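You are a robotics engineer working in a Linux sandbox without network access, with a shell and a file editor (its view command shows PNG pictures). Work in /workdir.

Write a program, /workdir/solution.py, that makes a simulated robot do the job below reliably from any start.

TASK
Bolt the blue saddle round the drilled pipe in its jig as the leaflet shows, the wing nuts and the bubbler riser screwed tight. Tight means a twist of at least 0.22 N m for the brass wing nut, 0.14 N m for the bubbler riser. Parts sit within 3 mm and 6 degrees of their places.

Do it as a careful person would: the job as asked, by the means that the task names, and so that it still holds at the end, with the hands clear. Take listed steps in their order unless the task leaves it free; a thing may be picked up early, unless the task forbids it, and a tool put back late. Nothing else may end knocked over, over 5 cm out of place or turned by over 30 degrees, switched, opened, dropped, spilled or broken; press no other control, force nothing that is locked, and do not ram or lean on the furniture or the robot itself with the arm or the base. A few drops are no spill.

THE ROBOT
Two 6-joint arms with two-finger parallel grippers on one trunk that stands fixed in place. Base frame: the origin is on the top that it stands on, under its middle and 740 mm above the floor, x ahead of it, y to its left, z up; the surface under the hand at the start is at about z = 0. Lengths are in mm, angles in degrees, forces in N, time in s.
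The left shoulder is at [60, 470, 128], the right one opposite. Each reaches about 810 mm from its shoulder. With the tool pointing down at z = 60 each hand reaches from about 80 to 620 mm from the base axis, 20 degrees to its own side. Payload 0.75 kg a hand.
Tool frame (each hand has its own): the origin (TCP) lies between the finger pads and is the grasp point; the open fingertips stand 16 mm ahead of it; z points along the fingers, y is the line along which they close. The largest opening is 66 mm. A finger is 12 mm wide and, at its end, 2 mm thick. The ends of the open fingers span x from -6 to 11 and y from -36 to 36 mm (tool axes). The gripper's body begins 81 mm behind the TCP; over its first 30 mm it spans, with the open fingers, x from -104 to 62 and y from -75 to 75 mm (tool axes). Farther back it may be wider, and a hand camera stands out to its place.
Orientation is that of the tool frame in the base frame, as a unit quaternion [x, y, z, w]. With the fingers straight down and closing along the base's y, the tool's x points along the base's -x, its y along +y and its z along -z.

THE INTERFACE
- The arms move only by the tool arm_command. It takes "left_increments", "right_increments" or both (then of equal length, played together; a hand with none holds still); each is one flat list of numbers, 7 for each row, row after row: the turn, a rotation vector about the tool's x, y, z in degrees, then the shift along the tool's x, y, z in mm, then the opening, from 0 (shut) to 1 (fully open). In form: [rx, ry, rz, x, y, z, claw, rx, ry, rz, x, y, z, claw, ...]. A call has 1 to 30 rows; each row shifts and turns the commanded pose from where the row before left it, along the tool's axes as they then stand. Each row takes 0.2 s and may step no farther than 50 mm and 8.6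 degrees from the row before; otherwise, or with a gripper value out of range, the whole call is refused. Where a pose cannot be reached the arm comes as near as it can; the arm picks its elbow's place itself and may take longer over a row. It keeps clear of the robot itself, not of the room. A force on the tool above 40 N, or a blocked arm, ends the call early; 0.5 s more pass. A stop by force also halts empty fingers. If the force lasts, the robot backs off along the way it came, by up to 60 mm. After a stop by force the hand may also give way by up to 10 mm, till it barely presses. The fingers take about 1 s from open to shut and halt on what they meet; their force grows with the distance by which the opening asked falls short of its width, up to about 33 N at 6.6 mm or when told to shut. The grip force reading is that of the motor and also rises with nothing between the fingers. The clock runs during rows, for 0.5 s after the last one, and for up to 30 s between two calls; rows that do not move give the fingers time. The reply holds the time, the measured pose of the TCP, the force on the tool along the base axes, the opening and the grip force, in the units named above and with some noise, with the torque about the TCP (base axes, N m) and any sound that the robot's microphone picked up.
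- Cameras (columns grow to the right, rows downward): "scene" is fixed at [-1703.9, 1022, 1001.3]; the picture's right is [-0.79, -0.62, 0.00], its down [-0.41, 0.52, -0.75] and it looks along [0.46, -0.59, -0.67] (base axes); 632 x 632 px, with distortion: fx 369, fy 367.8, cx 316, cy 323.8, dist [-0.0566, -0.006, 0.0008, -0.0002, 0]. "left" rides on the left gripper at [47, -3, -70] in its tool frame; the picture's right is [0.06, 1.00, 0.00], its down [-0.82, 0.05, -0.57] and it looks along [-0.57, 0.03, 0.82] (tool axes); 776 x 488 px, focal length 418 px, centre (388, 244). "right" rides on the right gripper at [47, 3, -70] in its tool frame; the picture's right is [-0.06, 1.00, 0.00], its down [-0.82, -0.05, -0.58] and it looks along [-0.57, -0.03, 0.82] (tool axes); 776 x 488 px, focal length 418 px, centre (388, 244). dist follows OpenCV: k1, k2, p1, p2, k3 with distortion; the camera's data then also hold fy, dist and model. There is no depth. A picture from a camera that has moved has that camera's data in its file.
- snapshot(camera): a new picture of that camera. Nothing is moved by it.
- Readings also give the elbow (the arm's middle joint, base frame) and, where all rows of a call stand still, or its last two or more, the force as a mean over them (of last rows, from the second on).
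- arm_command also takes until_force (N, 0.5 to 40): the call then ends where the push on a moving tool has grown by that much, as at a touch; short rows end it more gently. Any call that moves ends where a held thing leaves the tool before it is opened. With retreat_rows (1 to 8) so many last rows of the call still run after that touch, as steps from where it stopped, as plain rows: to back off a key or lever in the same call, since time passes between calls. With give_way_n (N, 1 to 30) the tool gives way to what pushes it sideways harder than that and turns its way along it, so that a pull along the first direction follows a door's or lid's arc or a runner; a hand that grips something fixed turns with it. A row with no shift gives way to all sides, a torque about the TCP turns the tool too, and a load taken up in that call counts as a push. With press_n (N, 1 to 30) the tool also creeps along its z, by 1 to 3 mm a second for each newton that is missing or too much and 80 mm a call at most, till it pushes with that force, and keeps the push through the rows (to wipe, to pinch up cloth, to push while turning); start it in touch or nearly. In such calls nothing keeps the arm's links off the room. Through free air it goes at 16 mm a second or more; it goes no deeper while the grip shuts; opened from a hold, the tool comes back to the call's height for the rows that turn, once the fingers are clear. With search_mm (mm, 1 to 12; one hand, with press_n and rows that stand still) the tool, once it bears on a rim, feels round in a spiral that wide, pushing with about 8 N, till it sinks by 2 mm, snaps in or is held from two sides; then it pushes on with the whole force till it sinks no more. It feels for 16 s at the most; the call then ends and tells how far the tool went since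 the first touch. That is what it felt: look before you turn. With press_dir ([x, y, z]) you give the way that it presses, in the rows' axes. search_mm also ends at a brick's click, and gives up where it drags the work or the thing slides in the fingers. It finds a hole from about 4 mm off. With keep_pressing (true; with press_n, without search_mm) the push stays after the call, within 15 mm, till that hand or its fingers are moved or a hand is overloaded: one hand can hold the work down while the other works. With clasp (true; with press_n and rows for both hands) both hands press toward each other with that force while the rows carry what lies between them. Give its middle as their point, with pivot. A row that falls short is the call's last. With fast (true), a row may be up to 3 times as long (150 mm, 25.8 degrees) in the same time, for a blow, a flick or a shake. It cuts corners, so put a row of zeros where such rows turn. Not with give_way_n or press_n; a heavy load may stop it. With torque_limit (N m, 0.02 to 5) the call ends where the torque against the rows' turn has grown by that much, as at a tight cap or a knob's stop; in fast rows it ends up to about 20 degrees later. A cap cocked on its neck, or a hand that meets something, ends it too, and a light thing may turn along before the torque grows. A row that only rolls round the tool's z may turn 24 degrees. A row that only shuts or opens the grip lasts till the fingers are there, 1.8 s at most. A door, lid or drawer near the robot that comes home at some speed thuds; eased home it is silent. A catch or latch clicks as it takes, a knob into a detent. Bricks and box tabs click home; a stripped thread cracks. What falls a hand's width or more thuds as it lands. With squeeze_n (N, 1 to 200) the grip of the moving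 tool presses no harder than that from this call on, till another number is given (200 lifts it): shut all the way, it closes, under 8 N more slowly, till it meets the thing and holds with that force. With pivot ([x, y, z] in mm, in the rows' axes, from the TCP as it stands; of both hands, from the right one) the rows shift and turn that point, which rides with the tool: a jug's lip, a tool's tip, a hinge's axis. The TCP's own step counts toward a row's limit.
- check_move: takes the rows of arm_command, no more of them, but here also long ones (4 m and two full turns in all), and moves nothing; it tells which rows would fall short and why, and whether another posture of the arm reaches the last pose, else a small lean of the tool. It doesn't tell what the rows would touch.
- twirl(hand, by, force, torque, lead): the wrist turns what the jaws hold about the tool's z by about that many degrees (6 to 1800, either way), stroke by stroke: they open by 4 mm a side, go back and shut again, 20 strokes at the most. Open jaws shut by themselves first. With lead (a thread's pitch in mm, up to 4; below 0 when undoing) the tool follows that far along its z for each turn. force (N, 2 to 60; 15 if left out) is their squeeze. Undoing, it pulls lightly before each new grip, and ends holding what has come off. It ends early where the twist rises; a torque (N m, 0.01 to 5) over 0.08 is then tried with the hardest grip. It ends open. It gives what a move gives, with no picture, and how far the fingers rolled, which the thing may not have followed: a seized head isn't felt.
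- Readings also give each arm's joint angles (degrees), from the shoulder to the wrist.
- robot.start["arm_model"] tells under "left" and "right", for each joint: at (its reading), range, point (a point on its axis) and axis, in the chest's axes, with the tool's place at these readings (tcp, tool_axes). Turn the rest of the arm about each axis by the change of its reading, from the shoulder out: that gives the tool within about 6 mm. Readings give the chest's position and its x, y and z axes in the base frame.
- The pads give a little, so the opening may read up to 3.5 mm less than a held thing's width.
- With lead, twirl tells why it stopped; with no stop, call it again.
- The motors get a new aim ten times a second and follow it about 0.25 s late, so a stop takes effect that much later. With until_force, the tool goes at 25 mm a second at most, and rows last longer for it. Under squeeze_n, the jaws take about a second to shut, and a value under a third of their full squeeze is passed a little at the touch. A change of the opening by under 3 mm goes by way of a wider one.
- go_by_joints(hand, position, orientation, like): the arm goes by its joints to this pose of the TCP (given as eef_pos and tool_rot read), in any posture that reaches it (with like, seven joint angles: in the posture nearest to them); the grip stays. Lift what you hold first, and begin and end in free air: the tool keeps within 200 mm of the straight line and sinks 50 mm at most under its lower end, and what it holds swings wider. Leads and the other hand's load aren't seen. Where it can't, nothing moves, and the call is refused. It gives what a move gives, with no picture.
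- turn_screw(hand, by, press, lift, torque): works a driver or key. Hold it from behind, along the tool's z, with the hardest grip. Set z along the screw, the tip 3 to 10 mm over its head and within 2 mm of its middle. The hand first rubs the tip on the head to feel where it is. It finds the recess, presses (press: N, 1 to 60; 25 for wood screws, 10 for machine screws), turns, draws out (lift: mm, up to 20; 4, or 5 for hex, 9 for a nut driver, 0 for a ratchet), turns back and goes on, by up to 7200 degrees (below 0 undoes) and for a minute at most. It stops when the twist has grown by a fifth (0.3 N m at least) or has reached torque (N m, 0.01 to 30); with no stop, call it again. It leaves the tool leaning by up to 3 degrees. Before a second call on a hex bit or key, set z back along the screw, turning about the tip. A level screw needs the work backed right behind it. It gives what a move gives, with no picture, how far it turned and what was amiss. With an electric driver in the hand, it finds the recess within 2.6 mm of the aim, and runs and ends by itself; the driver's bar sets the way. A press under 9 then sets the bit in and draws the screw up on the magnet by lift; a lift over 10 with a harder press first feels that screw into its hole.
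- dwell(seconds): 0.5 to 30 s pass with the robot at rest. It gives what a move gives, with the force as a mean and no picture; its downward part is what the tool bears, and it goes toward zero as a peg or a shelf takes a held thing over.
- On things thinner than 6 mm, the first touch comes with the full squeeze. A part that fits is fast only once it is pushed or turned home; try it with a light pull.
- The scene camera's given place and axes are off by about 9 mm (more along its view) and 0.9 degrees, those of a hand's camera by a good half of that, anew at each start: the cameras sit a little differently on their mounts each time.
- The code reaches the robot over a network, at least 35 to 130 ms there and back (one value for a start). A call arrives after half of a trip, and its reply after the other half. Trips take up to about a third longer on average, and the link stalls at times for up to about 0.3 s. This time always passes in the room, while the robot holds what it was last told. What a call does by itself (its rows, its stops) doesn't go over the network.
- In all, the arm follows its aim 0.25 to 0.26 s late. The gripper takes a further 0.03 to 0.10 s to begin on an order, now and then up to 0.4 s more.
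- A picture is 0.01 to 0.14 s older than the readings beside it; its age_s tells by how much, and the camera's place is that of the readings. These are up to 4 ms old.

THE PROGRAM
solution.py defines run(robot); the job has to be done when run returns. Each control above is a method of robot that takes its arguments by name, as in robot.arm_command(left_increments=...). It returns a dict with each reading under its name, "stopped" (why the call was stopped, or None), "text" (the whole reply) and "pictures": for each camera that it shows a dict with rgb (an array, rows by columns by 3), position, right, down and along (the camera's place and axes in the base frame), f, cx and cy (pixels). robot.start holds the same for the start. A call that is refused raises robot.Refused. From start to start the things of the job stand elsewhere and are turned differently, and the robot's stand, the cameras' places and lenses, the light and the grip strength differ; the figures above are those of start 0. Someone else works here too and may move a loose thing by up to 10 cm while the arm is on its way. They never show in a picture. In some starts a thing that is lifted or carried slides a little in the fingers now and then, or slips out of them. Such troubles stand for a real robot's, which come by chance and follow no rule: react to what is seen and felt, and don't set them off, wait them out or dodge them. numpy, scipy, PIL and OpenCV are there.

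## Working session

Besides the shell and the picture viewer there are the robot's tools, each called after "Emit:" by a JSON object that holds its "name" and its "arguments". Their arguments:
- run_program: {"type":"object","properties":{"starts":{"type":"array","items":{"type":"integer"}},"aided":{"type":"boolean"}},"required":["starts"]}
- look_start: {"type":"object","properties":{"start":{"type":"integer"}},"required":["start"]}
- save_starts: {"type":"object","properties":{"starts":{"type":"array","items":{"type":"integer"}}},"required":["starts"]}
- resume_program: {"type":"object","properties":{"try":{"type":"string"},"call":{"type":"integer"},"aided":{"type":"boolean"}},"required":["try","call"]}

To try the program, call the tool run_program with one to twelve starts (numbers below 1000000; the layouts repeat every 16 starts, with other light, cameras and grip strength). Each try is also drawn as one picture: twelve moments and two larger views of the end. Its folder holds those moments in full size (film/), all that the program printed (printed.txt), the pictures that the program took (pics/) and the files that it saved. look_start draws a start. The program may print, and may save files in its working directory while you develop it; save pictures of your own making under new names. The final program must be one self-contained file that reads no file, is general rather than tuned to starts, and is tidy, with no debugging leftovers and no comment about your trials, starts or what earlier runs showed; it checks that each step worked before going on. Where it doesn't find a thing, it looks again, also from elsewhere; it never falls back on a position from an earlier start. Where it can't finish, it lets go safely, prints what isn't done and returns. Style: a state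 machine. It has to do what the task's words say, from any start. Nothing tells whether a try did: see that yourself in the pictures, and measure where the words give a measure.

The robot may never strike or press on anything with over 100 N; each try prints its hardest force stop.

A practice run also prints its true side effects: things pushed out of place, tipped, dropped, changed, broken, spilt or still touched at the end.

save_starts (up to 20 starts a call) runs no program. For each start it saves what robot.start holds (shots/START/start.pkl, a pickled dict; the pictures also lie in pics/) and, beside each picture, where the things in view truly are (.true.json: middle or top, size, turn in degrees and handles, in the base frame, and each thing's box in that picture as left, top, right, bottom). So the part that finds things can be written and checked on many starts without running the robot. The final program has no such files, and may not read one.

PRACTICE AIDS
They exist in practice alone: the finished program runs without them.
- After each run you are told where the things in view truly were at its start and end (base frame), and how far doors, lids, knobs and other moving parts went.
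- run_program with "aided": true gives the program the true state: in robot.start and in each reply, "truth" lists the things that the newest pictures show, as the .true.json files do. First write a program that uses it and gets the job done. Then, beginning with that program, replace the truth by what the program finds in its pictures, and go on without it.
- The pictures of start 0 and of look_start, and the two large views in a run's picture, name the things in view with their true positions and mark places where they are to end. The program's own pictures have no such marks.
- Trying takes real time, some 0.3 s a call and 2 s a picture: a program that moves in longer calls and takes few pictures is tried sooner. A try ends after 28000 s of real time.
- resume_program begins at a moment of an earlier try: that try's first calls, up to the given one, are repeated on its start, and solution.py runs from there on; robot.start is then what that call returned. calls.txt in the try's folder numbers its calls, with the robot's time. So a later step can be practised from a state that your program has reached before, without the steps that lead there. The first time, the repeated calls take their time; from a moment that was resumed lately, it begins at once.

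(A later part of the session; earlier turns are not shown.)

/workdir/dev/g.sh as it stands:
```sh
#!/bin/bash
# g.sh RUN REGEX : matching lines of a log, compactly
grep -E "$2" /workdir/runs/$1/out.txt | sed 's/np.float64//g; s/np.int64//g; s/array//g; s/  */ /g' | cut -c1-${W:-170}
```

```bash
cd /workdir; ls runs/026_start41 | head -20; ls runs/026_start41/pics | head; cat runs/026_start41/pics/*right.json | head -60; cat dev/t78.py dev/t79.py dev/t76.py; cat dev/lib.py
```

```text
calls.txt
film
film.png
fits.pkl
log.pkl
out.txt
pics
printed.txt
solution.py
states.pkl
000_left.json
000_left.png
000_right.json
000_right.png
000_scene.json
000_scene.png
004_right.json
004_right.png
007_right.json
007_right.png
{"position": [332.9, -410.2, 334.7], "right": [0.0566, 0.9984, -0.0059], "down": [0.8278, -0.0436, 0.5593], "along": [0.5582, -0.0366, -0.8289], "f": 417.6, "cx": 388.0, "cy": 244.0, "age_s": 0.036}{"position": [158.1, -350.8, 406.5], "right": [-0.7282, 0.6853, -0.0087], "down": [0.6083, 0.6521, 0.4524], "along": [0.3157, 0.3242, -0.8917], "f": 417.6, "cx": 388.0, "cy": 244.0, "age_s": 0.033}{"position": [84.6, -307.8, 377.6], "right": [-0.9725, 0.2328, 0.0027], "down": [0.193, 0.7993, 0.5691], "along": [0.1303, 0.554, -0.8223], "f": 417.6, "cx": 388.0, "cy": 244.0, "age_s": 0.017}{"position": [120.6, -182.2, 379.5], "right": [-0.9648, 0.2629, 0.0003], "down": [0.2164, 0.7935, 0.5687], "along": [0.1493, 0.5488, -0.8225], "f": 417.6, "cx": 388.0, "cy": 244.0, "age_s": 0.013}{"position": [244.0, -143.9, 362.8], "right": [-0.8358, 0.5488, 0.0126], "down": [0.3638, 0.5365, 0.7615], "along": [0.4111, 0.6411, -0.6481], "f": 417.6, "cx": 388.0, "cy": 244.0, "age_s": 0.042}{"position": [320.9, -260.7, 379.9], "right": [-0.5667, 0.8239, -0.0008], "down": [0.675, 0.4648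, 0.5731], "along": [0.4726, 0.3242, -0.8195], "f": 417.6, "cx": 388.0, "cy": 244.0, "age_s": 0.033}{"position": [378.5, -265.1, 378.2], "right": [-0.806, -0.5919, 0.0067], "down": [-0.4812, 0.6619, 0.5747], "along": [-0.3446, 0.46, -0.8183], "f": 417.6, "cx": 388.0, "cy": 244.0, "age_s": 0.023}{"position": [444.5, -450.2, 379.1], "right": [-0.9923, -0.1243, 0.0004], "down": [-0.1016, 0.8137, 0.5724], "along": [-0.0715, 0.5679, -0.82], "f": 417.6, "cx": 388.0, "cy": 244.0, "age_s": 0.017}{"position": [341.7, -624.5, 379.2], "right": [-0.9196, 0.3929, 0.0032], "down": [0.3233, 0.7521, 0.5742], "along": [0.2231, 0.5291, -0.8187], "f": 417.6, "cx": 388.0, "cy": 244.0, "age_s": 0.017}{"position": [208.4, -612.1, 379.6], "right": [-0.8366, 0.5477, -0.006], "down": [0.4453, 0.6865, 0.575], "along": [0.319, 0.4783, -0.8182], "f": 417.6, "cx": 388.0, "cy": 244.0, "age_s": 0.018}{"position": [217.1, -428.9, 377.3], "right": [-0.8816, 0.4719, 0.0035], "down": [0.3873, 0.7192, 0.5767], "along": [0.2697, 0.5098, -0.817], "f": 417.6, "cx": 388.0, "cy": 244.0, "age_s": 0.038}{"position": [323.1, -435.7, 380.2], "right": [0.6863, 0.7273, -0.0013], "down": [0.5958, -0.5611, 0.5747], "along": [0.4172, -0.3952, -0.8185], "f": 417.6, "cx": 388.0, "cy": 244.0, "age_s": 0.038}{"position": [527.8, -497.7, 387.7], "right": [0.1866, -0.98, 0.0688], "down": [-0.9217, -0.1503, 0.3578], "along": [-0.3402, -0.1302, -0.9313], "f": 417.6, "cx": 388.0, "cy": 244.0, "age_s": 0.039}{"position": [321.8, -135.3, 379.4], "right": [0.9174, -0.3979, -0.0016], "down": [-0.3241, -0.7497, 0.5771], "along": [-0.2308, -0.5289, -0.8167], "f": 417.6, "cx": 388.0, "cy": 244.0, "age_s": 0.026}{"position": [315.7, -131.8, 210.5], "right": [0.9278, -0.3728, -0.0105], "down": [-0.302, -0.7675, 0.5654], "along": [-0.2189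, -0.5215, -0.8247], "f": 417.6, "cx": 388.0, "cy": 244.0, "age_s": 0.031}{"position": [265.9, -66.0, 199.8], "right": [0.8835, 0.4418, -0.1555], "down": [0.3968, -0.5296, 0.7497], "along": [0.2489, -0.724, -0.6433], "f": 417.6, "cx": 388.0, "cy": 244.0, "age_s": 0.033}{"position": [123.2, -290.7, 215.4], "right": [-0.2602, 0.9281, 0.2664], "down": [0.5357, -0.0908, 0.8395], "along": [0.8033, 0.3612, -0.4735], "f": 417.6, "cx": 388.0, "cy": 244.0, "age_s": 0.028}{"position": [290.0, -196.3, 247.9], "right": [-0.6888, 0.7249, 0.0034], "down": [0.6777, 0.6423, 0.3578], "along": [0.2572, 0.2488, -0.9337], "f": 417.6, "cx": 388.0, "cy": 244.0, "age_s": 0.014}{"position": [236.7, -218.4, 174.4], "right": [-0.9316, 0.156, -0.3282], "down": [-0.0253, 0.8731, 0.4868], "along": [0.3625, 0.4618, -0.8096], "f": 417.6, "cx": 388.0, "cy": 244.0, "age_s": 0.037}{"position": [340.3, -300.2, 207.5], "right": [-0.9492, -0.3148, -0.0066], "down": [-0.2042, 0.5995, 0.7738], "along": [-0.2396, 0.7358, -0.6333], "f": 417.6, "cx": 388.0, "cy": 244.0, "age_s": 0.013}{"position": [364.5, -162.2, 205.4], "right": [-0.1892, -0.969, 0.1584], "down": [-0.7839, 0.2462, 0.5699], "along": [-0.5913, -0.0163, -0.8063], "f": 417.6, "cx": 388.0, "cy": 244.0, "age_s": 0.026}{"position": [377.6, -120.3, 140.1], "right": [-0.7433, 0.6689, 0.0113], "down": [0.5482, 0.5993, 0.5834], "along": [0.3834, 0.4398, -0.8121], "f": 417.6, "cx": 388.0, "cy": 244.0, "age_s": 0.016}{"position": [379.1, -123.1, 108.6], "right": [-0.7551, 0.6553, 0.0206], "down": [0.5337, 0.596, 0.6], "along": [0.3809, 0.464, -0.7998], "f": 417.6, "cx": 388.0, "cy": 244.0, "age_s": 0.017}{"position": [382.6, -117.2, 120.4], "right": [-0.7575, 0.6528, 0.0133], "down": [0.5299, 0.6028, 0.5965], "along": [0.3813, 0.4589, -0.8025], "f": 417.6,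 "cx": 388.0, "cy": 244.0, "age_s": 0.044}{"position": [299.1, -209.7, 163.1], "right": [-0.4806, 0.8768, 0.0101], "down": [0.7148, 0.3851, 0.5838], "along": [0.508, 0.2878, -0.8119], "f": 417.6, "cx": 388.0, "cy": 244.0, "age_s": 0.032}{"position": [344.6, -187.9, 150.9], "right": [-0.4738, 0.8784, 0.0621], "down": [0.8739, 0.4603, 0.1564], "along": [0.1088, 0.1283, -0.9857], "f": 417.6, "cx": 388.0, "cy": 244.0, "age_s": 0.036}{"position": [347.5, -191.3, 144.7], "right": [-0.4989, 0.8602, 0.1053], "down": [0.8631, 0.4822, 0.15], "along": [0.0782, 0.1657, -0.9831], "f": 417.6, "cx": 388.0, "cy": 244.0, "age_s": 0.045}{"position": [358.7, -186.2, 192.6], "right": [-0.501, 0.8589, 0.1064], "down": [0.8618, 0.4838, 0.1526], "along": [0.0796, 0.1681, -0.9826], "f": 417.6, "cx": 388.0, "cy": 244.0, "age_s": 0.033}{"position": [431.5, -92.2, 128.7], "right": [-0.6997, 0.7143, 0.0134], "down": [0.4885, 0.4647, 0.7386], "along": [0.5213, 0.5234, -0.674], "f": 417.6, "cx": 388.0, "cy": 244.0, "age_s": 0.031}{"position": [442.2, -86.7, 98.3], "right": [-0.73, 0.6831, 0.0223], "down": [0.4706, 0.4789, 0.741], "along": [0.4956, 0.5515, -0.6711], "f": 417.6, "cx": 388.0, "cy": 244.0, "age_s": 0.014}{"position": [451.0, -90.3, 110.5], "right": [-0.797, 0.6036, 0.0184], "down": [0.4129, 0.5226, 0.7459], "along": [0.4406, 0.6021, -0.6658], "f": 417.6, "cx": 388.0, "cy": 244.0, "age_s": 0.026}{"position": [240.3, -219.7, 170.9], "right": [-0.8779, 0.4786, 0.0053], "down": [0.4348, 0.7929, 0.4269], "along": [0.2002, 0.3772, -0.9043], "f": 417.6, "cx": 388.0, "cy": 244.0, "age_s": 0.043}{"position": [239.3, -219.9, 144.9], "right": [-0.8786, 0.4774, 0.0067], "down": [0.4352, 0.7951, 0.4224], "along": [0.1963, 0.374, -0.9064], "f": 417.6, "cx": 388.0, "cy": 244.0, "age_s": 0.03}{"position":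 [234.0, -229.7, 121.3], "right": [-0.8554, 0.5171, 0.0297], "down": [0.4045, 0.6311, 0.6619], "along": [0.3235, 0.5781, -0.7491], "f": 417.6, "cx": 388.0, "cy": 244.0, "age_s": 0.03}{"position": [234.5, -218.2, 128.2], "right": [-0.8277, 0.5612, -0.0008], "down": [0.4593, 0.6782, 0.5736], "along": [0.3225, 0.4745, -0.8191], "f": 417.6, "cx": 388.0, "cy": 244.0, "age_s": 0.015}{"position": [236.2, -215.6, 129.5], "right": [-0.8084, 0.5886, 0.0074], "down": [0.4965, 0.6749, 0.5458], "along": [0.3163, 0.4449, -0.8378], "f": 417.6, "cx": 388.0, "cy": 244.0, "age_s": 0.022}{"position": [232.1, -215.5, 128.2], "right": [-0.779, 0.627, -0.0055], "down": [0.5131, 0.6425, 0.5692], "along": [0.3604, 0.4406, -0.8222], "f": 417.6, "cx": 388.0, "cy": 244.0, "age_s": 0.032}{"position": [43.8, -174.2, 106.0], "right": [-0.6818, 0.7316, 0.0072], "down": [0.6102, 0.5631, 0.5574], "along": [0.4037, 0.3844, -0.8302], "f": 417.6, "cx": 388.0, "cy": 244.0, "age_s": 0.037}{"position": [46.7, -171.5, 135.8], "right": [-0.6944, 0.7193, 0.0189], "down": [0.6008, 0.5653, 0.5652], "along": [0.3959, 0.4039, -0.8247], "f": 417.6, "cx": 388.0, "cy": 244.0, "age_s": 0.03}{"position": [305.1, -227.7, 198.3], "right": [-0.6931, 0.7208, 0.0097], "down": [0.5923, 0.5618, 0.5776], "along": [0.4109, 0.4061, -0.8162], "f": 417.6, "cx": 388.0, "cy": 244.0, "age_s": 0.036}{"position": [361.7, -234.7, 199.9], "right": [-0.9143, -0.4051, -0.0046], "down": [-0.3308, 0.74, 0.5856], "along": [-0.2338, 0.5369, -0.8106], "f": 417.6, "cx": 388.0, "cy": 244.0, "age_s": 0.028}{"position": [71.8, -232.9, 266.0], "right": [-0.9975, 0.0692, 0.0105], "down": [0.0622, 0.8078, 0.5861], "along": [0.0321, 0.5853, -0.8101], "f": 417.6, "cx": 388.0, "cy": 244.0, "age_s": 0.045}{"position": [154.7, -176.9, 265.8], "right": [-0.4097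, -0.9122, -0.0078], "down": [-0.7408, 0.3277, 0.5864], "along": [-0.5323, 0.246, -0.81], "f": 417.6, "cx": 388.0, "cy": 244.0, "age_s": 0.017}{"position": [-7.5, -174.0, 268.6], "right": [-0.2694, 0.9629, 0.0171], "down": [0.7968, 0.2129, 0.5655], "along": [0.5409, 0.1659, -0.8246], "f": 417.6, "cx": 388.0, "cy": 244.0, "age_s": 0.037}{"position": [73.2, -201.0, 182.1], "right": [-0.9968, 0.0791, 0.0108], "down": [0.0698, 0.7972, 0.5997], "along": [0.0388, 0.5985, -0.8001], "f": 417.6, "cx": 388.0, "cy": 244.0, "age_s": 0.041}{"position": [128.1, -164.9, 182.8], "right": [-0.412, -0.9111, -0.0054], "down": [-0.74, 0.3312, 0.5853], "along": [-0.5315, 0.2452, -0.8108], "f": 417.6, "cx": 388.0, "cy": 244.0, "age_s": 0.036}{"position": [19.0, -161.4, 184.6], "right": [-0.2684, 0.9629, 0.029], "down": [0.7953, 0.2046, 0.5708], "along": [0.5436, 0.1762, -0.8206], "f": 417.6, "cx": 388.0, "cy": 244.0, "age_s": 0.027}{"position": [-21.0, -259.7, 183.6], "right": [-0.9405, -0.3396, 0.013], "down": [-0.2651, 0.757, 0.5972], "along": [-0.2127, 0.5582, -0.8019], "f": 417.6, "cx": 388.0, "cy": 244.0, "age_s": 0.033}{"position": [15.6, -205.2, 182.3], "right": [-0.0032, -1.0, -0.0052], "down": [-0.8094, -0.0005, 0.5872], "along": [-0.5872, 0.0061, -0.8094], "f": 417.6, "cx": 388.0, "cy": 244.0, "age_s": 0.028}{"position": [-85.8, -246.6, 183.8], "right": [-0.6353, 0.7717, 0.0297], "down": [0.6435, 0.5077, 0.5729], "along": [0.427, 0.383, -0.8191], "f": 417.6, "cx": 388.0, "cy": 244.0, "age_s": 0.026}{"position": [160.3, -349.1, 395.6], "right": [-0.7571, 0.6532, 0.0093], "down": [0.5765, 0.6613, 0.4799], "along": [0.3075, 0.3687, -0.8773], "f": 417.6, "cx": 388.0, "cy": 244.0, "age_s": 0.03}{"position": [87.0, -306.4, 370.6], "right": [-0.9809, 0.1941, 0.016], "down": [0.1655, 0.7874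, 0.5938], "along": [0.1027, 0.585, -0.8045], "f": 417.6, "cx": 388.0, "cy": 244.0, "age_s": 0.017}{"position": [122.6, -179.4, 368.2], "right": [-0.9736, 0.2277, 0.0089], "down": [0.1895, 0.7873, 0.5868], "along": [0.1265, 0.573, -0.8098], "f": 417.6, "cx": 388.0, "cy": 244.0, "age_s": 0.027}{"position": [246.5, -139.6, 355.0], "right": [-0.8588, 0.5121, 0.0131], "down": [0.3296, 0.5328, 0.7795], "along": [0.3922, 0.6737, -0.6263], "f": 417.6, "cx": 388.0, "cy": 244.0, "age_s": 0.013}{"position": [324.8, -263.1, 370.7], "right": [-0.5985, 0.8011, 0.0098], "down": [0.6515, 0.4796, 0.5879], "along": [0.4662, 0.3581, -0.8089], "f": 417.6, "cx": 388.0, "cy": 244.0, "age_s": 0.023}{"position": [384.4, -259.8, 371.2], "right": [-0.7775, -0.6288, -0.012], "down": [-0.5145, 0.625, 0.5871], "along": [-0.3617, 0.4627, -0.8094], "f": 417.6, "cx": 388.0, "cy": 244.0, "age_s": 0.017}{"position": [443.4, -450.2, 370.3], "right": [-0.9879, -0.155, -0.0131], "down": [-0.1336, 0.8026, 0.5813], "along": [-0.0797, 0.576, -0.8136], "f": 417.6, "cx": 388.0, "cy": 244.0, "age_s": 0.037}{"position": [348.4, -623.7, 372.6], "right": [-0.9339, 0.3572, -0.0174], "down": [0.2811, 0.7632, 0.5818], "along": [0.2211, 0.5384, -0.8131], "f": 417.6, "cx": 388.0, "cy": 244.0, "age_s": 0.024}{"position": [211.6, -609.5, 371.3], "right": [-0.8572, 0.5147, -0.0155], "down": [0.4108, 0.7017, 0.5822], "along": [0.3105, 0.4928, -0.8129], "f": 417.6, "cx": 388.0, "cy": 244.0, "age_s": 0.033}{"position": [227.3, -424.6, 370.9], "right": [-0.8983, 0.4393, -0.0107], "down": [0.3476, 0.7254, 0.5941], "along": [0.2688, 0.5299, -0.8043], "f": 417.6, "cx": 388.0, "cy": 244.0, "age_s": 0.043}{"position": [328.5, -438.8, 374.2], "right": [0.658, 0.7527, 0.0215], "down": [0.6061, -0.5464, 0.578], "along": [0.4468, -0.3672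, -0.8157], "f": 417.6, "cx": 388.0, "cy": 244.0, "age_s": 0.015}{"position": [530.0, -494.5, 379.1], "right": [0.2276, -0.9703, 0.0813], "down": [-0.9213, -0.1875, 0.3409], "along": [-0.3154, -0.1526, -0.9366], "f": 417.6, "cx": 388.0, "cy": 244.0, "age_s": 0.022}{"position": [326.3, -128.9, 372.0], "right": [0.929, -0.3702, -0.0088], "down": [-0.3016, -0.7703, 0.5619], "along": [-0.2148, -0.5193, -0.8271], "f": 417.6, "cx": 388.0, "cy": 244.0, "age_s": 0.025}{"position": [72.9, -207.9, 180.3], "right": [-0.9977, 0.068, 0.0082], "down": [0.06, 0.8104, 0.5828], "along": [0.0329, 0.5819, -0.8126], "f": 417.6, "cx": 388.0, "cy": 244.0, "age_s": 0.017}{"position": [129.4, -166.2, 184.0], "right": [-0.4135, -0.9104, -0.015], "down": [-0.7379, 0.3254, 0.5913], "along": [-0.5333, 0.2556, -0.8063], "f": 417.6, "cx": 388.0, "cy": 244.0, "age_s": 0.042}{"position": [20.9, -164.7, 181.3], "right": [-0.2722, 0.9621, 0.0164], "down": [0.7923, 0.2144, 0.5712], "along": [0.5461, 0.1685, -0.8206], "f": 417.6, "cx": 388.0, "cy": 244.0, "age_s": 0.038}{"position": [151.6, -586.6, 175.0], "right": [0.8006, 0.5991, 0.0125], "down": [0.4765, -0.6492, 0.5929], "along": [0.3633, -0.4686, -0.8052], "f": 417.6, "cx": 388.0, "cy": 244.0, "age_s": 0.036}{"position": [134.1, -649.8, 173.8], "right": [-0.2875, 0.9575, -0.0224], "down": [0.772, 0.2456, 0.5863], "along": [0.5669, 0.1514, -0.8098], "f": 417.6, "cx": 388.0, "cy": 244.0, "age_s": 0.041}{"position": [217.2, -581.8, 173.4], "right": [0.8405, -0.5417, 0.0165], "down": [-0.4508, -0.682, 0.5759], "along": [-0.3007, -0.4914, -0.8174], "f": 417.6, "cx": 388.0, "cy": 244.0, "age_s": 0.026}{"position": [330.3, -173.9, 167.6], "right": [-0.7226, 0.6912, 0.0146], "down": [0.5662, 0.5796, 0.5861], "along": [0.3967, 0.4317, -0.8101], "f": 417.6, "cx":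 388.0, "cy": 244.0, "age_s": 0.037}{"position": [396.6, -182.2, 169.7], "right": [-0.9, -0.4358, -0.0105], "down": [-0.3583, 0.7259, 0.5872], "along": [-0.2482, 0.5322, -0.8094], "f": 417.6, "cx": 388.0, "cy": 244.0, "age_s": 0.015}{"position": [317.0, -111.6, 170.3], "right": [0.4046, 0.9144, 0.0097], "down": [0.7487, -0.3373, 0.5706], "along": [0.525, -0.2237, -0.8212], "f": 417.6, "cx": 388.0, "cy": 244.0, "age_s": 0.024}{"position": [315.0, -110.4, 220.9], "right": [0.4051, 0.9143, 0.0047], "down": [0.751, -0.3357, 0.5685], "along": [0.5213, -0.2269, -0.8226], "f": 417.6, "cx": 388.0, "cy": 244.0, "age_s": 0.026}{"position": [302.7, -226.3, 205.5], "right": [-0.6924, 0.7215, 0.0111], "down": [0.5877, 0.5549, 0.5888], "along": [0.4187, 0.4142, -0.8082], "f": 417.6, "cx": 388.0, "cy": 244.0, "age_s": 0.045}{"position": [363.9, -232.7, 205.3], "right": [-0.9145, -0.4044, -0.0111], "down": [-0.3322, 0.7352, 0.5908], "along": [-0.2307, 0.544, -0.8067], "f": 417.6, "cx": 388.0, "cy": 244.0, "age_s": 0.033}{"position": [289.8, -212.0, 176.6], "right": [-0.6776, 0.< truncated 20094 characters >8071], "f": 417.6, "cx": 388.0, "cy": 244.0, "age_s": 0.029}{"position": [133.4, -644.4, 175.8], "right": [-0.3181, 0.9478, -0.0199], "down": [0.7608, 0.2678, 0.5912], "along": [0.5657, 0.1729, -0.8062], "f": 417.6, "cx": 388.0, "cy": 244.0, "age_s": 0.034}{"position": [214.5, -570.8, 175.6], "right": [0.8557, -0.5171, 0.0202], "down": [-0.4344, -0.6967, 0.5709], "along": [-0.2811, -0.4972, -0.8208], "f": 417.6, "cx": 388.0, "cy": 244.0, "age_s": 0.04}{"position": [329.3, -174.9, 172.0], "right": [-0.7308, 0.6823, 0.0156], "down": [0.5605, 0.5869, 0.5843], "along": [0.3896, 0.4358, -0.8114], "f": 417.6, "cx": 388.0, "cy": 244.0, "age_s": 0.025}{"position": [394.9, -178.0, 171.5], "right":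 [-0.8941, -0.448, -0.0054], "down": [-0.3657, 0.7229, 0.5862], "along": [-0.2587, 0.5261, -0.8101], "f": 417.6, "cx": 388.0, "cy": 244.0, "age_s": 0.036}{"position": [311.9, -111.0, 174.9], "right": [0.3922, 0.9197, 0.0151], "down": [0.752, -0.3301, 0.5705], "along": [0.5297, -0.2124, -0.8211], "f": 417.6, "cx": 388.0, "cy": 244.0, "age_s": 0.02}{"position": [311.6, -111.2, 226.0], "right": [0.3915, 0.9201, 0.014], "down": [0.752, -0.3286, 0.5715], "along": [0.5304, -0.2131, -0.8205], "f": 417.6, "cx": 388.0, "cy": 244.0, "age_s": 0.028}{"position": [311.4, -196.9, 268.1], "right": [-0.7326, 0.6806, 0.0132], "down": [0.5563, 0.5874, 0.5878], "along": [0.3924, 0.438, -0.8089], "f": 417.6, "cx": 388.0, "cy": 244.0, "age_s": 0.038}{"position": [412.2, -206.6, 269.0], "right": [-0.8919, -0.4522, -0.0101], "down": [-0.3716, 0.7197, 0.5865], "along": [-0.2579, 0.5268, -0.8099], "f": 417.6, "cx": 388.0, "cy": 244.0, "age_s": 0.04}{"position": [287.5, -100.7, 268.6], "right": [0.3905, 0.9205, 0.017], "down": [0.7532, -0.3301, 0.5689], "along": [0.5293, -0.2093, -0.8222], "f": 417.6, "cx": 388.0, "cy": 244.0, "age_s": 0.045}{"position": [305.4, -225.6, 198.7], "right": [-0.6982, 0.7158, 0.0104], "down": [0.5834, 0.5605, 0.5879], "along": [0.4149, 0.4165, -0.8089], "f": 417.6, "cx": 388.0, "cy": 244.0, "age_s": 0.015}{"position": [368.8, -235.0, 198.7], "right": [-0.9131, -0.4074, -0.0165], "down": [-0.3389, 0.736, 0.5861], "along": [-0.2267, 0.5407, -0.8101], "f": 417.6, "cx": 388.0, "cy": 244.0, "age_s": 0.032}{"position": [290.8, -162.3, 199.8], "right": [0.4344, 0.9006, 0.0151], "down": [0.7353, -0.3643, 0.5716], "along": [0.5203, -0.2372, -0.8204], "f": 417.6, "cx": 388.0, "cy": 244.0, "age_s": 0.016}{"position": [217.9, -236.2, 190.3], "right": [-0.8231, 0.5678, 0.0088], "down":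 [0.4636, 0.6631, 0.5878], "along": [0.3279, 0.4879, -0.8089], "f": 417.6, "cx": 388.0, "cy": 244.0, "age_s": 0.014}{"position": [284.1, -234.1, 191.5], "right": [-0.8158, -0.5782, -0.0161], "down": [-0.4765, 0.6561, 0.5852], "along": [-0.3278, 0.485, -0.8107], "f": 417.6, "cx": 388.0, "cy": 244.0, "age_s": 0.015}{"position": [192.9, -176.9, 190.7], "right": [0.2631, 0.9646, 0.0187], "down": [0.7882, -0.2261, 0.5724], "along": [0.5563, -0.1359, -0.8198], "f": 417.6, "cx": 388.0, "cy": 244.0, "age_s": 0.037}{"position": [331.4, -176.1, 169.8], "right": [-0.7316, 0.6817, 0.0069], "down": [0.5552, 0.5899, 0.5864], "along": [0.3956, 0.4328, -0.81], "f": 417.6, "cx": 388.0, "cy": 244.0, "age_s": 0.025}{"position": [398.8, -181.4, 170.6], "right": [-0.8908, -0.4544, -0.0072], "down": [-0.3714, 0.7188, 0.5876], "along": [-0.2618, 0.5261, -0.8091], "f": 417.6, "cx": 388.0, "cy": 244.0, "age_s": 0.02}{"position": [315.0, -110.6, 174.2], "right": [0.3972, 0.9176, 0.015], "down": [0.7502, -0.334, 0.5707], "along": [0.5288, -0.2153, -0.821], "f": 417.6, "cx": 388.0, "cy": 244.0, "age_s": 0.024}{"position": [159.0, -349.1, 398.6], "right": [-0.7607, 0.649, 0.0111], "down": [0.576, 0.6672, 0.4723], "along": [0.2992, 0.3656, -0.8814], "f": 417.6, "cx": 388.0, "cy": 244.0, "age_s": 0.025}{"position": [86.0, -310.0, 375.2], "right": [-0.982, 0.1884, 0.0139], "down": [0.1607, 0.7947, 0.5855], "along": [0.0992, 0.5772, -0.8106], "f": 417.6, "cx": 388.0, "cy": 244.0, "age_s": 0.025}{"position": [118.1, -179.9, 371.5], "right": [-0.9785, 0.2062, 0.0057], "down": [0.1699, 0.79, 0.5891], "along": [0.1169, 0.5774, -0.8081], "f": 417.6, "cx": 388.0, "cy": 244.0, "age_s": 0.034}{"position": [249.8, -139.2, 354.9], "right": [-0.8615, 0.5076, 0.0125], "down": [0.3257, 0.5333, 0.7808], "along": [0.3896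, 0.6767, -0.6247], "f": 417.6, "cx": 388.0, "cy": 244.0, "age_s": 0.044}{"position": [324.6, -257.8, 371.6], "right": [-0.6077, 0.7942, 0.0076], "down": [0.6416, 0.4853, 0.594], "along": [0.468, 0.3659, -0.8044], "f": 417.6, "cx": 388.0, "cy": 244.0, "age_s": 0.041}{"position": [381.7, -260.5, 373.9], "right": [-0.7704, -0.6375, -0.0106], "down": [-0.523, 0.6224, 0.5825], "along": [-0.3648, 0.4543, -0.8128], "f": 417.6, "cx": 388.0, "cy": 244.0, "age_s": 0.045}{"position": [446.0, -453.0, 370.6], "right": [-0.9866, -0.1623, -0.0161], "down": [-0.1413, 0.8013, 0.5812], "along": [-0.0815, 0.5758, -0.8135], "f": 417.6, "cx": 388.0, "cy": 244.0, "age_s": 0.045}{"position": [348.0, -622.8, 372.4], "right": [-0.9377, 0.3469, -0.0218], "down": [0.27, 0.7666, 0.5826], "along": [0.2188, 0.5404, -0.8125], "f": 417.6, "cx": 388.0, "cy": 244.0, "age_s": 0.022}{"position": [210.6, -608.8, 372.3], "right": [-0.862, 0.5065, -0.0237], "down": [0.3985, 0.7057, 0.5858], "along": [0.3134, 0.4954, -0.8102], "f": 417.6, "cx": 388.0, "cy": 244.0, "age_s": 0.031}{"position": [222.7, -424.1, 374.6], "right": [-0.9038, 0.4278, -0.0093], "down": [0.3397, 0.7307, 0.5922], "along": [0.2602, 0.5321, -0.8057], "f": 417.6, "cx": 388.0, "cy": 244.0, "age_s": 0.032}{"position": [329.2, -439.2, 375.0], "right": [0.6478, 0.7614, 0.0221], "down": [0.6115, -0.5371, 0.5811], "along": [0.4543, -0.3629, -0.8136], "f": 417.6, "cx": 388.0, "cy": 244.0, "age_s": 0.038}{"position": [527.9, -493.7, 382.9], "right": [0.2429, -0.9667, 0.0802], "down": [-0.9184, -0.2026, 0.3398], "along": [-0.3123, -0.1561, -0.9371], "f": 417.6, "cx": 388.0, "cy": 244.0, "age_s": 0.045}{"position": [322.8, -129.4, 371.2], "right": [0.9338, -0.3579, -0.0071], "down": [-0.2929, -0.7751, 0.5599], "along": [-0.2059, -0.5207, -0.8286], "f":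 417.6, "cx": 388.0, "cy": 244.0, "age_s": 0.026}{"position": [150.1, -590.2, 178.0], "right": [0.7943, 0.6075, 0.0102], "down": [0.4835, -0.6421, 0.5951], "along": [0.368, -0.4677, -0.8036], "f": 417.6, "cx": 388.0, "cy": 244.0, "age_s": 0.025}{"position": [136.1, -654.1, 177.8], "right": [-0.2955, 0.955, -0.0247], "down": [0.7682, 0.2529, 0.5882], "along": [0.568, 0.155, -0.8083], "f": 417.6, "cx": 388.0, "cy": 244.0, "age_s": 0.04}{"position": [216.3, -582.4, 176.9], "right": [0.8432, -0.5375, 0.0135], "down": [-0.4477, -0.6881, 0.571], "along": [-0.2976, -0.4875, -0.8209], "f": 417.6, "cx": 388.0, "cy": 244.0, "age_s": 0.015}{"position": [326.9, -174.8, 170.2], "right": [-0.7318, 0.6814, 0.0087], "down": [0.5584, 0.5923, 0.581], "along": [0.3907, 0.43, -0.8139], "f": 417.6, "cx": 388.0, "cy": 244.0, "age_s": 0.029}{"position": [396.1, -181.3, 172.0], "right": [-0.8932, -0.4495, -0.0031], "down": [-0.3657, 0.7227, 0.5864], "along": [-0.2614, 0.5249, -0.81], "f": 417.6, "cx": 388.0, "cy": 244.0, "age_s": 0.027}{"position": [314.5, -112.3, 173.5], "right": [0.3945, 0.9188, 0.0161], "down": [0.7493, -0.3318, 0.5732], "along": [0.532, -0.2141, -0.8193], "f": 417.6, "cx": 388.0, "cy": 244.0, "age_s": 0.042}from lib import *
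import lib,sys
"""free jig sightings for the first n pictures"""
for run in sys.argv[2:]:
    n=int(sys.argv[1])
    S=pickle.load(open(f'/workdir/runs/{run}/states.pkl','rb'));J=job_at(run,min(S));C=J.hand.calibration
    out=[]
    for p in shots(run,J,range(n)):
        e=p.view@C.jig;o=Outline(p,JIG,e,spacing=8)
        if len(o.points)<40: continue
        poses=[nudged(e,[0,0,dz,0,0,a]) for a in np.linspace(-3,3,5) for dz in (-8,-4,0,4,8)]
        s=gap(o.search(poses,grid(*[np.linspace(-14,14,29)]*2,[0]),4)[0],e)
        f=Fit(lambda x:[(p,JIG,nudged(e,x),True)],s,s,precision(20,20,20,5,5,5),(6,5,4,3,2,1.5,1,1,1))
        known=np.linalg.inv(np.linalg.inv(0.15*f.information+1e-6*np.eye(6))+C.READING_NOISE)
        print(run,p.index,p.q_read.round(),len(o.points),round(f.support.get(0,0),2),f.x)
        if f.support.get(0,0)>.55: out.append((p.index,p.q_read,nudged(e,f.x),known))
    pickle.dump((out,C.x,C.mean,C.information),open(f'/workdir/v/sight_{run}.pkl','wb'))
from lib import *
import lib,sys
from scipy.optimize import least_squares
C=Calibration.__new__(Calibration)
def fwd(q,L):
    return (pose(*SHOULDER, rz=q[0]) @ pose(ry=q[1]) @ pose(*(UPPER_ARM+L[:3]), ry=q[2]) @ pose(L[3],L[4],FOREARM+L[5], rz=q[3])
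            @ pose(ry=q[4]) @ pose(z=HAND, rz=q[5]))
def model(x,q,mode):
    off,mount,base=C.chain(x);e=x[17:];qq=q+off;L=np.zeros(6)
    if 'gain' in mode: qq=qq+e[:6]*(q-[45,0,90,0,90,0])/100
    if 'sag' in mode:
        a2=np.radians(q[1]+11.3);a3=np.radians(q[1]+q[2]);t=forward(q)
        r4=(t[:2,2]@[np.cos(np.radians(q[0])),np.sin(np.radians(q[0]))])
        qq=qq+[0,e[6]*np.sin(a2)+e[7]*(np.sin(a3)-1),e[8]*(np.sin(a3)-1)+e[9]*r4,0,e[10]*r4,0]
    if 'len' in mode: L=e[11:17]
    return inv(base@fwd(qq,L)@mount)@pose(*x[14:16],rz=x[16])
for run in sys.argv[1:]:
    S,x0,mean,info=pickle.load(open(f'/workdir/v/sight_{run}.pkl','rb'));S=[s for s in S if s[0]<20]
    Li=np.linalg.cholesky(info).T
    for mode in ('','gain','sag','len'):
        def res(x,split=False):
            r=[np.linalg.cholesky(k).T@gap(model(x,q,mode),seen) for i,q,seen,k in S]
            return r if split else np.concatenate(r+[Li@(x[:17]-mean),x[17:28]/2,x[28:]/3])
        f=least_squares(res,np.r_[x0,np.zeros(17)])
        print(run,mode.ljust(4),round(2*f.cost),[round(r@r) for r in res(f.x,True)],f.x[:17].round(1),f.x[17:][np.abs(f.x[17:])>1e-3].round(1))
from lib import *
import lib,sys
for run in sys.argv[1:]:
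    S=pickle.load(open(f'/workdir/runs/{run}/states.pkl','rb'));J=job_at(run,min(S));C=J.hand.calibration
    chi=[round(float(m@k@m)) for q,seen,k in C.sightings for m in [gap(C.jig_in_camera(C.x,q),seen)]]
    print(run,C.x,C.mean[5:8],len(chi),chi)
    J=job_at(run);print('    end',J.hand.calibration.x,len(J.hand.calibration.sightings))
import glob,sys,os
sys.path.insert(0,'/workdir/dev')
for _f in sorted(glob.glob('/workdir/src/[a-y]_*.py')): exec(compile(open(_f).read(),_f,'exec'))
from data import *
from sheet import sheet
np.set_printoptions(suppress=True,linewidth=170,precision=2)
def pic(v):
    d=dict(v['cam']);d['rgb']=cv2.imread(v['file'])[...,::-1]
    return Picture(d)
def draw(p,items,scale=2,box=None,pad=15,gain=1.0,spacing=3):
    """items: (mesh,t)"""
    im=cv2.resize(np.clip(p.rgb[...,::-1]*float(gain),0,255).astype(np.uint8),None,fx=scale,fy=scale,interpolation=cv2.INTER_CUBIC);allp=[]
    for k,(m,t) in enumerate(items):
        o=Outline(p,m,t,[it for j,it in enumerate(items) if j!=k],spacing)
        if not len(o.points): continue
        px,_=o.place(t)
        if k==0: allp.append(px)
        for u in (px+.5)*scale-.5: cv2.circle(im,(int(round(u[0]*8)),int(round(u[1]*8))),6,[(0,0,255),(255,0,255),(0,255,255),(255,255,0)][k%4],-1,cv2.LINE_AA,3)
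    if box=='auto' and allp:
        a=np.concatenate(allp);box=[*np.maximum(a.min(0)-pad,0),*(a.max(0)+pad)]
    if box is not None and box!='auto':
        b=[max(0,int(x*scale)) for x in box];im=im[b[1]:b[3],b[0]:b[2]]
    return im
def shape_ba(build,P,free,pics,ts,reaches=(3,2,1.5,1,1,1),pose_info=None,others=None,sig=1.0,spacing=3):
    """ts: poses of the object in each camera; each is refined freely (with a weak prior)."""
    P=dict(P);ts=list(ts);n=len(free);P0=dict(P);t0=list(ts)
    for reach in reaches:
        M=build(P);dM=[(build({**P,k:P[k]+.01}).points-M.points)/.01 for k in free]
        H=np.eye(n)/sig**2;g=np.array([P0[k]-P[k] for k in free])/sig**2;blocks=[];rms=[]
        for j,(p,t) in enumerate(zip(pics,ts)):
            o=Outline(p,M,t,others[j] if others else (),spacing)
            if len(o.points)<5: blocks.append(None);continue
            px,nr=o.place(t);off,cl=p.edges_near(px,nr,reach)
            f=lambda pts,tt:(p.project(apply(tt,pts))*nr).sum(1)
            b,Jp=slopes(lambda x:f(o.points,nudged(t,x)),np.zeros(6))
            e=M.ends[o.edges]
            Js=np.stack([(f(o.points+.01*(d[e[:,0]]*(1-o.share)+d[e[:,1]]*o.share),t)-b)/.01 for d in dM],1)
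            w=o.weights*cl/(1+(off/(.55*reach))**2);rms.append(np.sqrt((w*off**2).sum()/w.sum()))
            I=np.eye(6)*.01 if pose_info is None else pose_info
            A=Jp.T@(Jp*w[:,None])+I;B=Jp.T@(Js*w[:,None]);c=Jp.T@(w*off)+I@gap(t0[j],t)
            H+=Js.T@(Js*w[:,None])-B.T@np.linalg.solve(A,B);g+=Js.T@(w*off)-B.T@np.linalg.solve(A,c);blocks.append((A,B,c))
        d=np.linalg.solve(H,g)
        for k,x in zip(free,d): P[k]+=x
        ts=[t if b is None else nudged(t,np.linalg.solve(b[0],b[2]-b[1]@d)) for t,b in zip(ts,blocks)]
    print('rms',round(np.mean(rms),3),{k:round(float(P[k]),2) for k in P})
    return P,ts
def dark_blind(p):
    p.blind=cv2.dilate(cv2.morphologyEx((p.smooth.max(2)-p.smooth.min(2)<12).astype(np.uint8)*(p.smooth.max(2)<75),cv2.MORPH_OPEN,np.ones((15,15))),np.ones((9,9)))>0
    return p
def offline(run,x=None):
    """registered pictures of a run, the calibration and all truth seen"""
    V,L=load(run)
    if x is None: x=pickle.load(open(run+'/cal.pkl','rb'))
    A=Arm.__new__(Arm);A.offsets,A.mount,A.base=Calibration.chain(x);C=Calibration(A);C.x=x
    P=[A.develop(dict(v['cam'],rgb=cv2.imread(v['file'])[...,::-1]),v['opening']) for v in V if v['side']=='right']
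    T={}
    for n,k,r in L:
        for o in r.get('truth') or []: T.setdefault((o['name'],*np.round(o['centre'][:2],-1)),o)
    return A,C,P,list(T.values())
import io
class _Log: pass
class _U(pickle.Unpickler):
    def persistent_load(s,k): return globals().get('Trouble' if k[1]=='Gone' else k[1])
    def find_class(s,m,n): return globals()[n] if n in globals() and not m.startswith(('numpy','builtins')) else super().find_class(m,n)
def truth(n): return ''
def checkpoint(*a): pass
def job_at(run,call=None):
    """the checkpointed Job of a run (the last one by default)"""
    exec(compile(open('/workdir/src/z_job.py').read(),'z_job','exec'),globals())
    S=pickle.load(open(f'/workdir/runs/{run}/states.pkl','rb'))
    return _U(io.BytesIO(S[call or max(S)][1])).load()
def shots(run,J,ids):
    V,L=load('/workdir/runs/'+run);out=[]
    for i in ids:
        v=V[i];p=J.hand.arm.develop(dict(v['cam'],rgb=cv2.imread(v['file'])[...,::-1]),v['opening']);p.truth=v['truth'] or [];p.index=i;out.append(p)
    return out
def crop(p,point,mm,items=(),size=350,gain=1.0,spacing=4,label=''):
    c=apply(p.view,point);u=p.project(c);r=mm*p.f/max(c[2],10)
    im=draw(p,[(t.mesh,p.view@t.pose) for t in items],4,gain=gain,spacing=spacing)
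    M=np.array([[size/8/r,0,-(u[0]-r)*size/2/r],[0,size/8/r,-(u[1]-r)*size/2/r]])
    im=cv2.warpAffine(im,M,(size,size),flags=cv2.INTER_AREA);cv2.putText(im,f'{getattr(p,"index","")} {label}',(3,14),0,.5,(0,255,255),1);return im
```

```bash
cd /workdir/dev; python3 t78.py 27 026_start41 2>&1 | cut -c1-170; python3 t79.py 026_start41 | cut -c1-330; W=200 ./g.sh 026_start41 . | head -30
```

```text
026_start41 0 [ 50. -23.  93.  -0. 118.  -0.] 268 0.82 [-0.23 -0.97 -0.81 -0.19  0.13  0.03]
026_start41 1 [ 80. -26. 100.   0. 106.   0.] 241 0.82 [-0.21 -0.18  1.45  0.02  0.1  -0.11]
026_start41 2 [ 78.  -1.  76.  -0. 106.  -1.] 205 0.9 [-0.76 -0.4   1.94  0.17 -0.13 -0.1 ]
026_start41 4 [ 38.   7.  65.  -0. 108.   0.] 152 0.86 [ 0.49  0.01  1.33 -0.08  0.84  0.39]
026_start41 5 [ 40.   6.  66.   0. 108. -90.] 267 0.86 [ 0.12 -0.19  0.19  0.25  0.22  0.04]
026_start41 6 [ 10.   7.  65.  -0. 108. -91.] 233 0.79 [ 0.52 -0.17  1.74 -0.23  0.19  0.03]
026_start41 7 [-20.  -6.  81.   0. 105. -91.] 151 0.7 [ 2.99  2.61  9.12 -0.87  0.74  0.15]
026_start41 8 [-30. -28. 101.   0. 107. -91.] 219 0.71 [ 0.27  0.78  1.76 -0.49  0.21 -0.01]
026_start41 9 [ 25. -28. 101.   0. 107. -41.] 272 0.8 [-0.2   0.72  0.83 -0.12  0.23  0.12]
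026_start41 12 [ 50.   7.  66.   0. 108. 160.] 166 0.89 [ 0.49  0.39 -0.2   0.49  0.53  0.34]
026_start41 13 [ 51.   6. 100.   1.  74. 159.] 277 0.82 [-0.4   0.07  0.01  0.32  0.44  0.21]
026_start41 14 [ 60.  22.  77.  -7.  96. 119.] 287 0.86 [-1.7   2.9   2.59  0.16  0.32  0.43]
026_start41 15 [ 67. -39. 139. -13.  53.  57.] 370 0.74 [ 2.7   5.04  4.47 -0.11  0.49  0.27]
026_start41 16 [49. 15. 82.  1. 97.  2.] 274 0.85 [-1.35  0.01 -0.21  0.16  0.17  0.19]
026_start41 17 [ 65.   3. 113. -22.  65.  -9.] 346 0.73 [-6.08  1.98  2.28  0.09 -0.22  0.18]
026_start41 18 [ 33.  -3. 110.  16.  70. -84.] 282 0.89 [-2.94  3.91  2.14  0.11  0.29 -0.08]
026_start41 19 [  52.   15.   88.   -4.   85. -120.] 373 0.73 [-0.73  0.38 -0.45  0.5   0.21  0.07]
026_start41 20 [48. 36. 66.  1. 77. -4.] 69 0.84 [ -6.22  10.69 -14.45   3.6   -1.01  -1.32]
026_start41 21 [47. 37. 71.  1. 71. -6.] 50 0.77 [ -7.14  12.1  -15.58   4.46  -1.66  -1.86]
026_start41 23 [ 45.  12. 101.   0.  67.  13.] 259 0.63 [-1.01  3.29  3.19  0.12  1.16  0.36]
026_start41 24 [41. 33. 77.  9. 95.  7.] 203 0.73 [-1.26 -1.19 -0.9   1.16  0.31  0.35]
026_start41 25 [40. 33. 77. 10. 95.  4.] 187 0.73 [-1.03 -0.8  -0.19  0.65  0.67  0.28]
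026_start41 26 [ 40.  33.  68.  10. 104.   5.] 243 0.85 [-0.87 -1.86 -1.01  0.84  0.28  0.23]
026_start41      866 [2, 5, 7, 4, 2, 1, 2, 4, 2, 7, 28, 45, 64, 36, 87, 17, 4] [  -0.5    0.7   -0.6    0.7    2.9   -0.3   -0.1   -3.     0.2    0.8   -0.4    3.5   -0.     0.   296.9 -191.3   -0.2] []
026_start41 gain 518 [8, 2, 9, 12, 1, 2, 2, 3, 3, 18, 11, 50, 13, 11, 68, 21, 12] [  -0.1   -0.6   -0.7    1.8    2.6   -0.4   -0.9   -0.2    0.4    0.7   -0.3    1.8    0.2   -0.2  297.6 -190.4   -0.2] [ 0.2  0.6  0.7 -2.7 -0.6 -0.1]
026_start41 sag  629 [4, 6, 22, 2, 4, 11, 5, 8, 7, 4, 32, 15, 9, 3, 82, 39, 6] [   0.3    0.1   -0.7    0.8    2.8   -0.3   -0.9   -1.2    0.3    0.7   -0.4    6.5    0.2   -0.1  298.7 -189.6   -0.3] [-0.2  0.2 -1.7  0.4  0.5]
026_start41 len  582 [22, 15, 17, 23, 3, 7, 4, 9, 11, 7, 26, 28, 14, 8, 42, 17, 5] [  -0.1    1.2   -0.7    0.1    2.7   -0.3   -1.1   -0.9    0.3    0.7   -0.3    3.3    0.2   -0.   298.5 -188.3   -0.1] [-0.2  0.4  4.2 -3.5  0.4  2.8]
>> park_left None 0.0
>> survey None 0.0
[ -0.1 -0.35 -0.55 1.45 2.11 -1.5 -0.75 2.72 0.62 0.59 0.19 6.17 0.07 -0.14 296.78 -189.83 -0.13] [(([527., -88., 0., 0., 0., 0.]), (2.3700524184252614)), (([ 358. , -832. , 0. , 0. , 0. , -1.5]), (0.
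 hole 0.52 [0. 0. 0. 0. 0. 0.]
 found pipe [(([ 434.83, -463.72, 12.59, 0. , 0. , 100.99]), (0.77))]
 found saddle outlet [(([ 73.19, -313.28, 0.36, -0.17, -0.31, 12.18]), (0.65))]
 found lower saddle half [(([171.88, -67.24, -0.97, 0.58, 0.51, 17.56]), (0.65))]
 found washer board [(([355.51, 76.35, 0.99, 0.18, 0.25, -75.43]), (0.62))]
 found bubbler riser []
 found grommet [(([101.19, 32.9 , 0.36, -0.01, -0.03, 0.99]), (0.64))]
 found wing nut [(([ 318.73, -479.3 , -1.17, 0.05, -0.07, 58.41]), (0.7)), (([ 198.78, -427.51, -1.76, 0.08, -0.01, -9.27]), (0.68))]
 found bolt [(([408.05, -88.23, 2.93, 0.3 , -0.28, 19.63]), (0.58)), (([482.8 , -45.08, 0.93, 0.1 , -0.03, 45.48]), (0.5))]
 found washer [(([302.57, 63.39, 16.49, 0.01, -0.02, 0.6 ]), (0.72)), (([ 131.64, -622.63, 15.83, 0. , -0.01, -0.21]), (0.45))]
 found pipe rest []
 found bubbler riser [(([524.83, 107.14, 8.43, -44.02, 62.95, -0.23]), (0.5))]
>> choose None 71.1
== choose bolt @ call 49 shot 20
>> fetch bolt 71.1
 grip bolt 0.0 (([ 0., 0., 24.]), ([2.5, 0. , 9. ]), ((30), (0), (0), (0)))
 pick 16 True 0.44 0.46 [ 2.71 2.54 0.1 0.88 -0.13 1.03]
 pick 2 True 0.68 0.74 [ 1.49 1.05 -2.58 -0.35 0.04 -0.28]
 settled [-0.56 0.09 -0.28 -0.12 0.12 0.11]
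 shut 6.2 33.1 [-0.05 0.49 -0.18 -0.17 -0.04 0.21]
 slid? 0.3 0.29 [ -3.34 0.52 6.79 -1.09 -24.77 -1.42]
 load 0.3 6.2 [-0.44 -1.29 0.01 2.27 -1.49 -0.87]
>> fit bolt 111.1
 slid? 0.28 0.42 [ -3.94 -2.04 6.15 3.44 -26.62 0.69]
 load 0.42 6.2 [ -3.94 -2.04 6.15 3.44 -26.62 0.69]
 slid? 0.38 0.34 [-12.6 -1.23 -7.85 1.2 -29.61 4.08]
 load 0.38 6.2 [ 0.37 -1.22 0.79 1.76 0.24 2.35]
```

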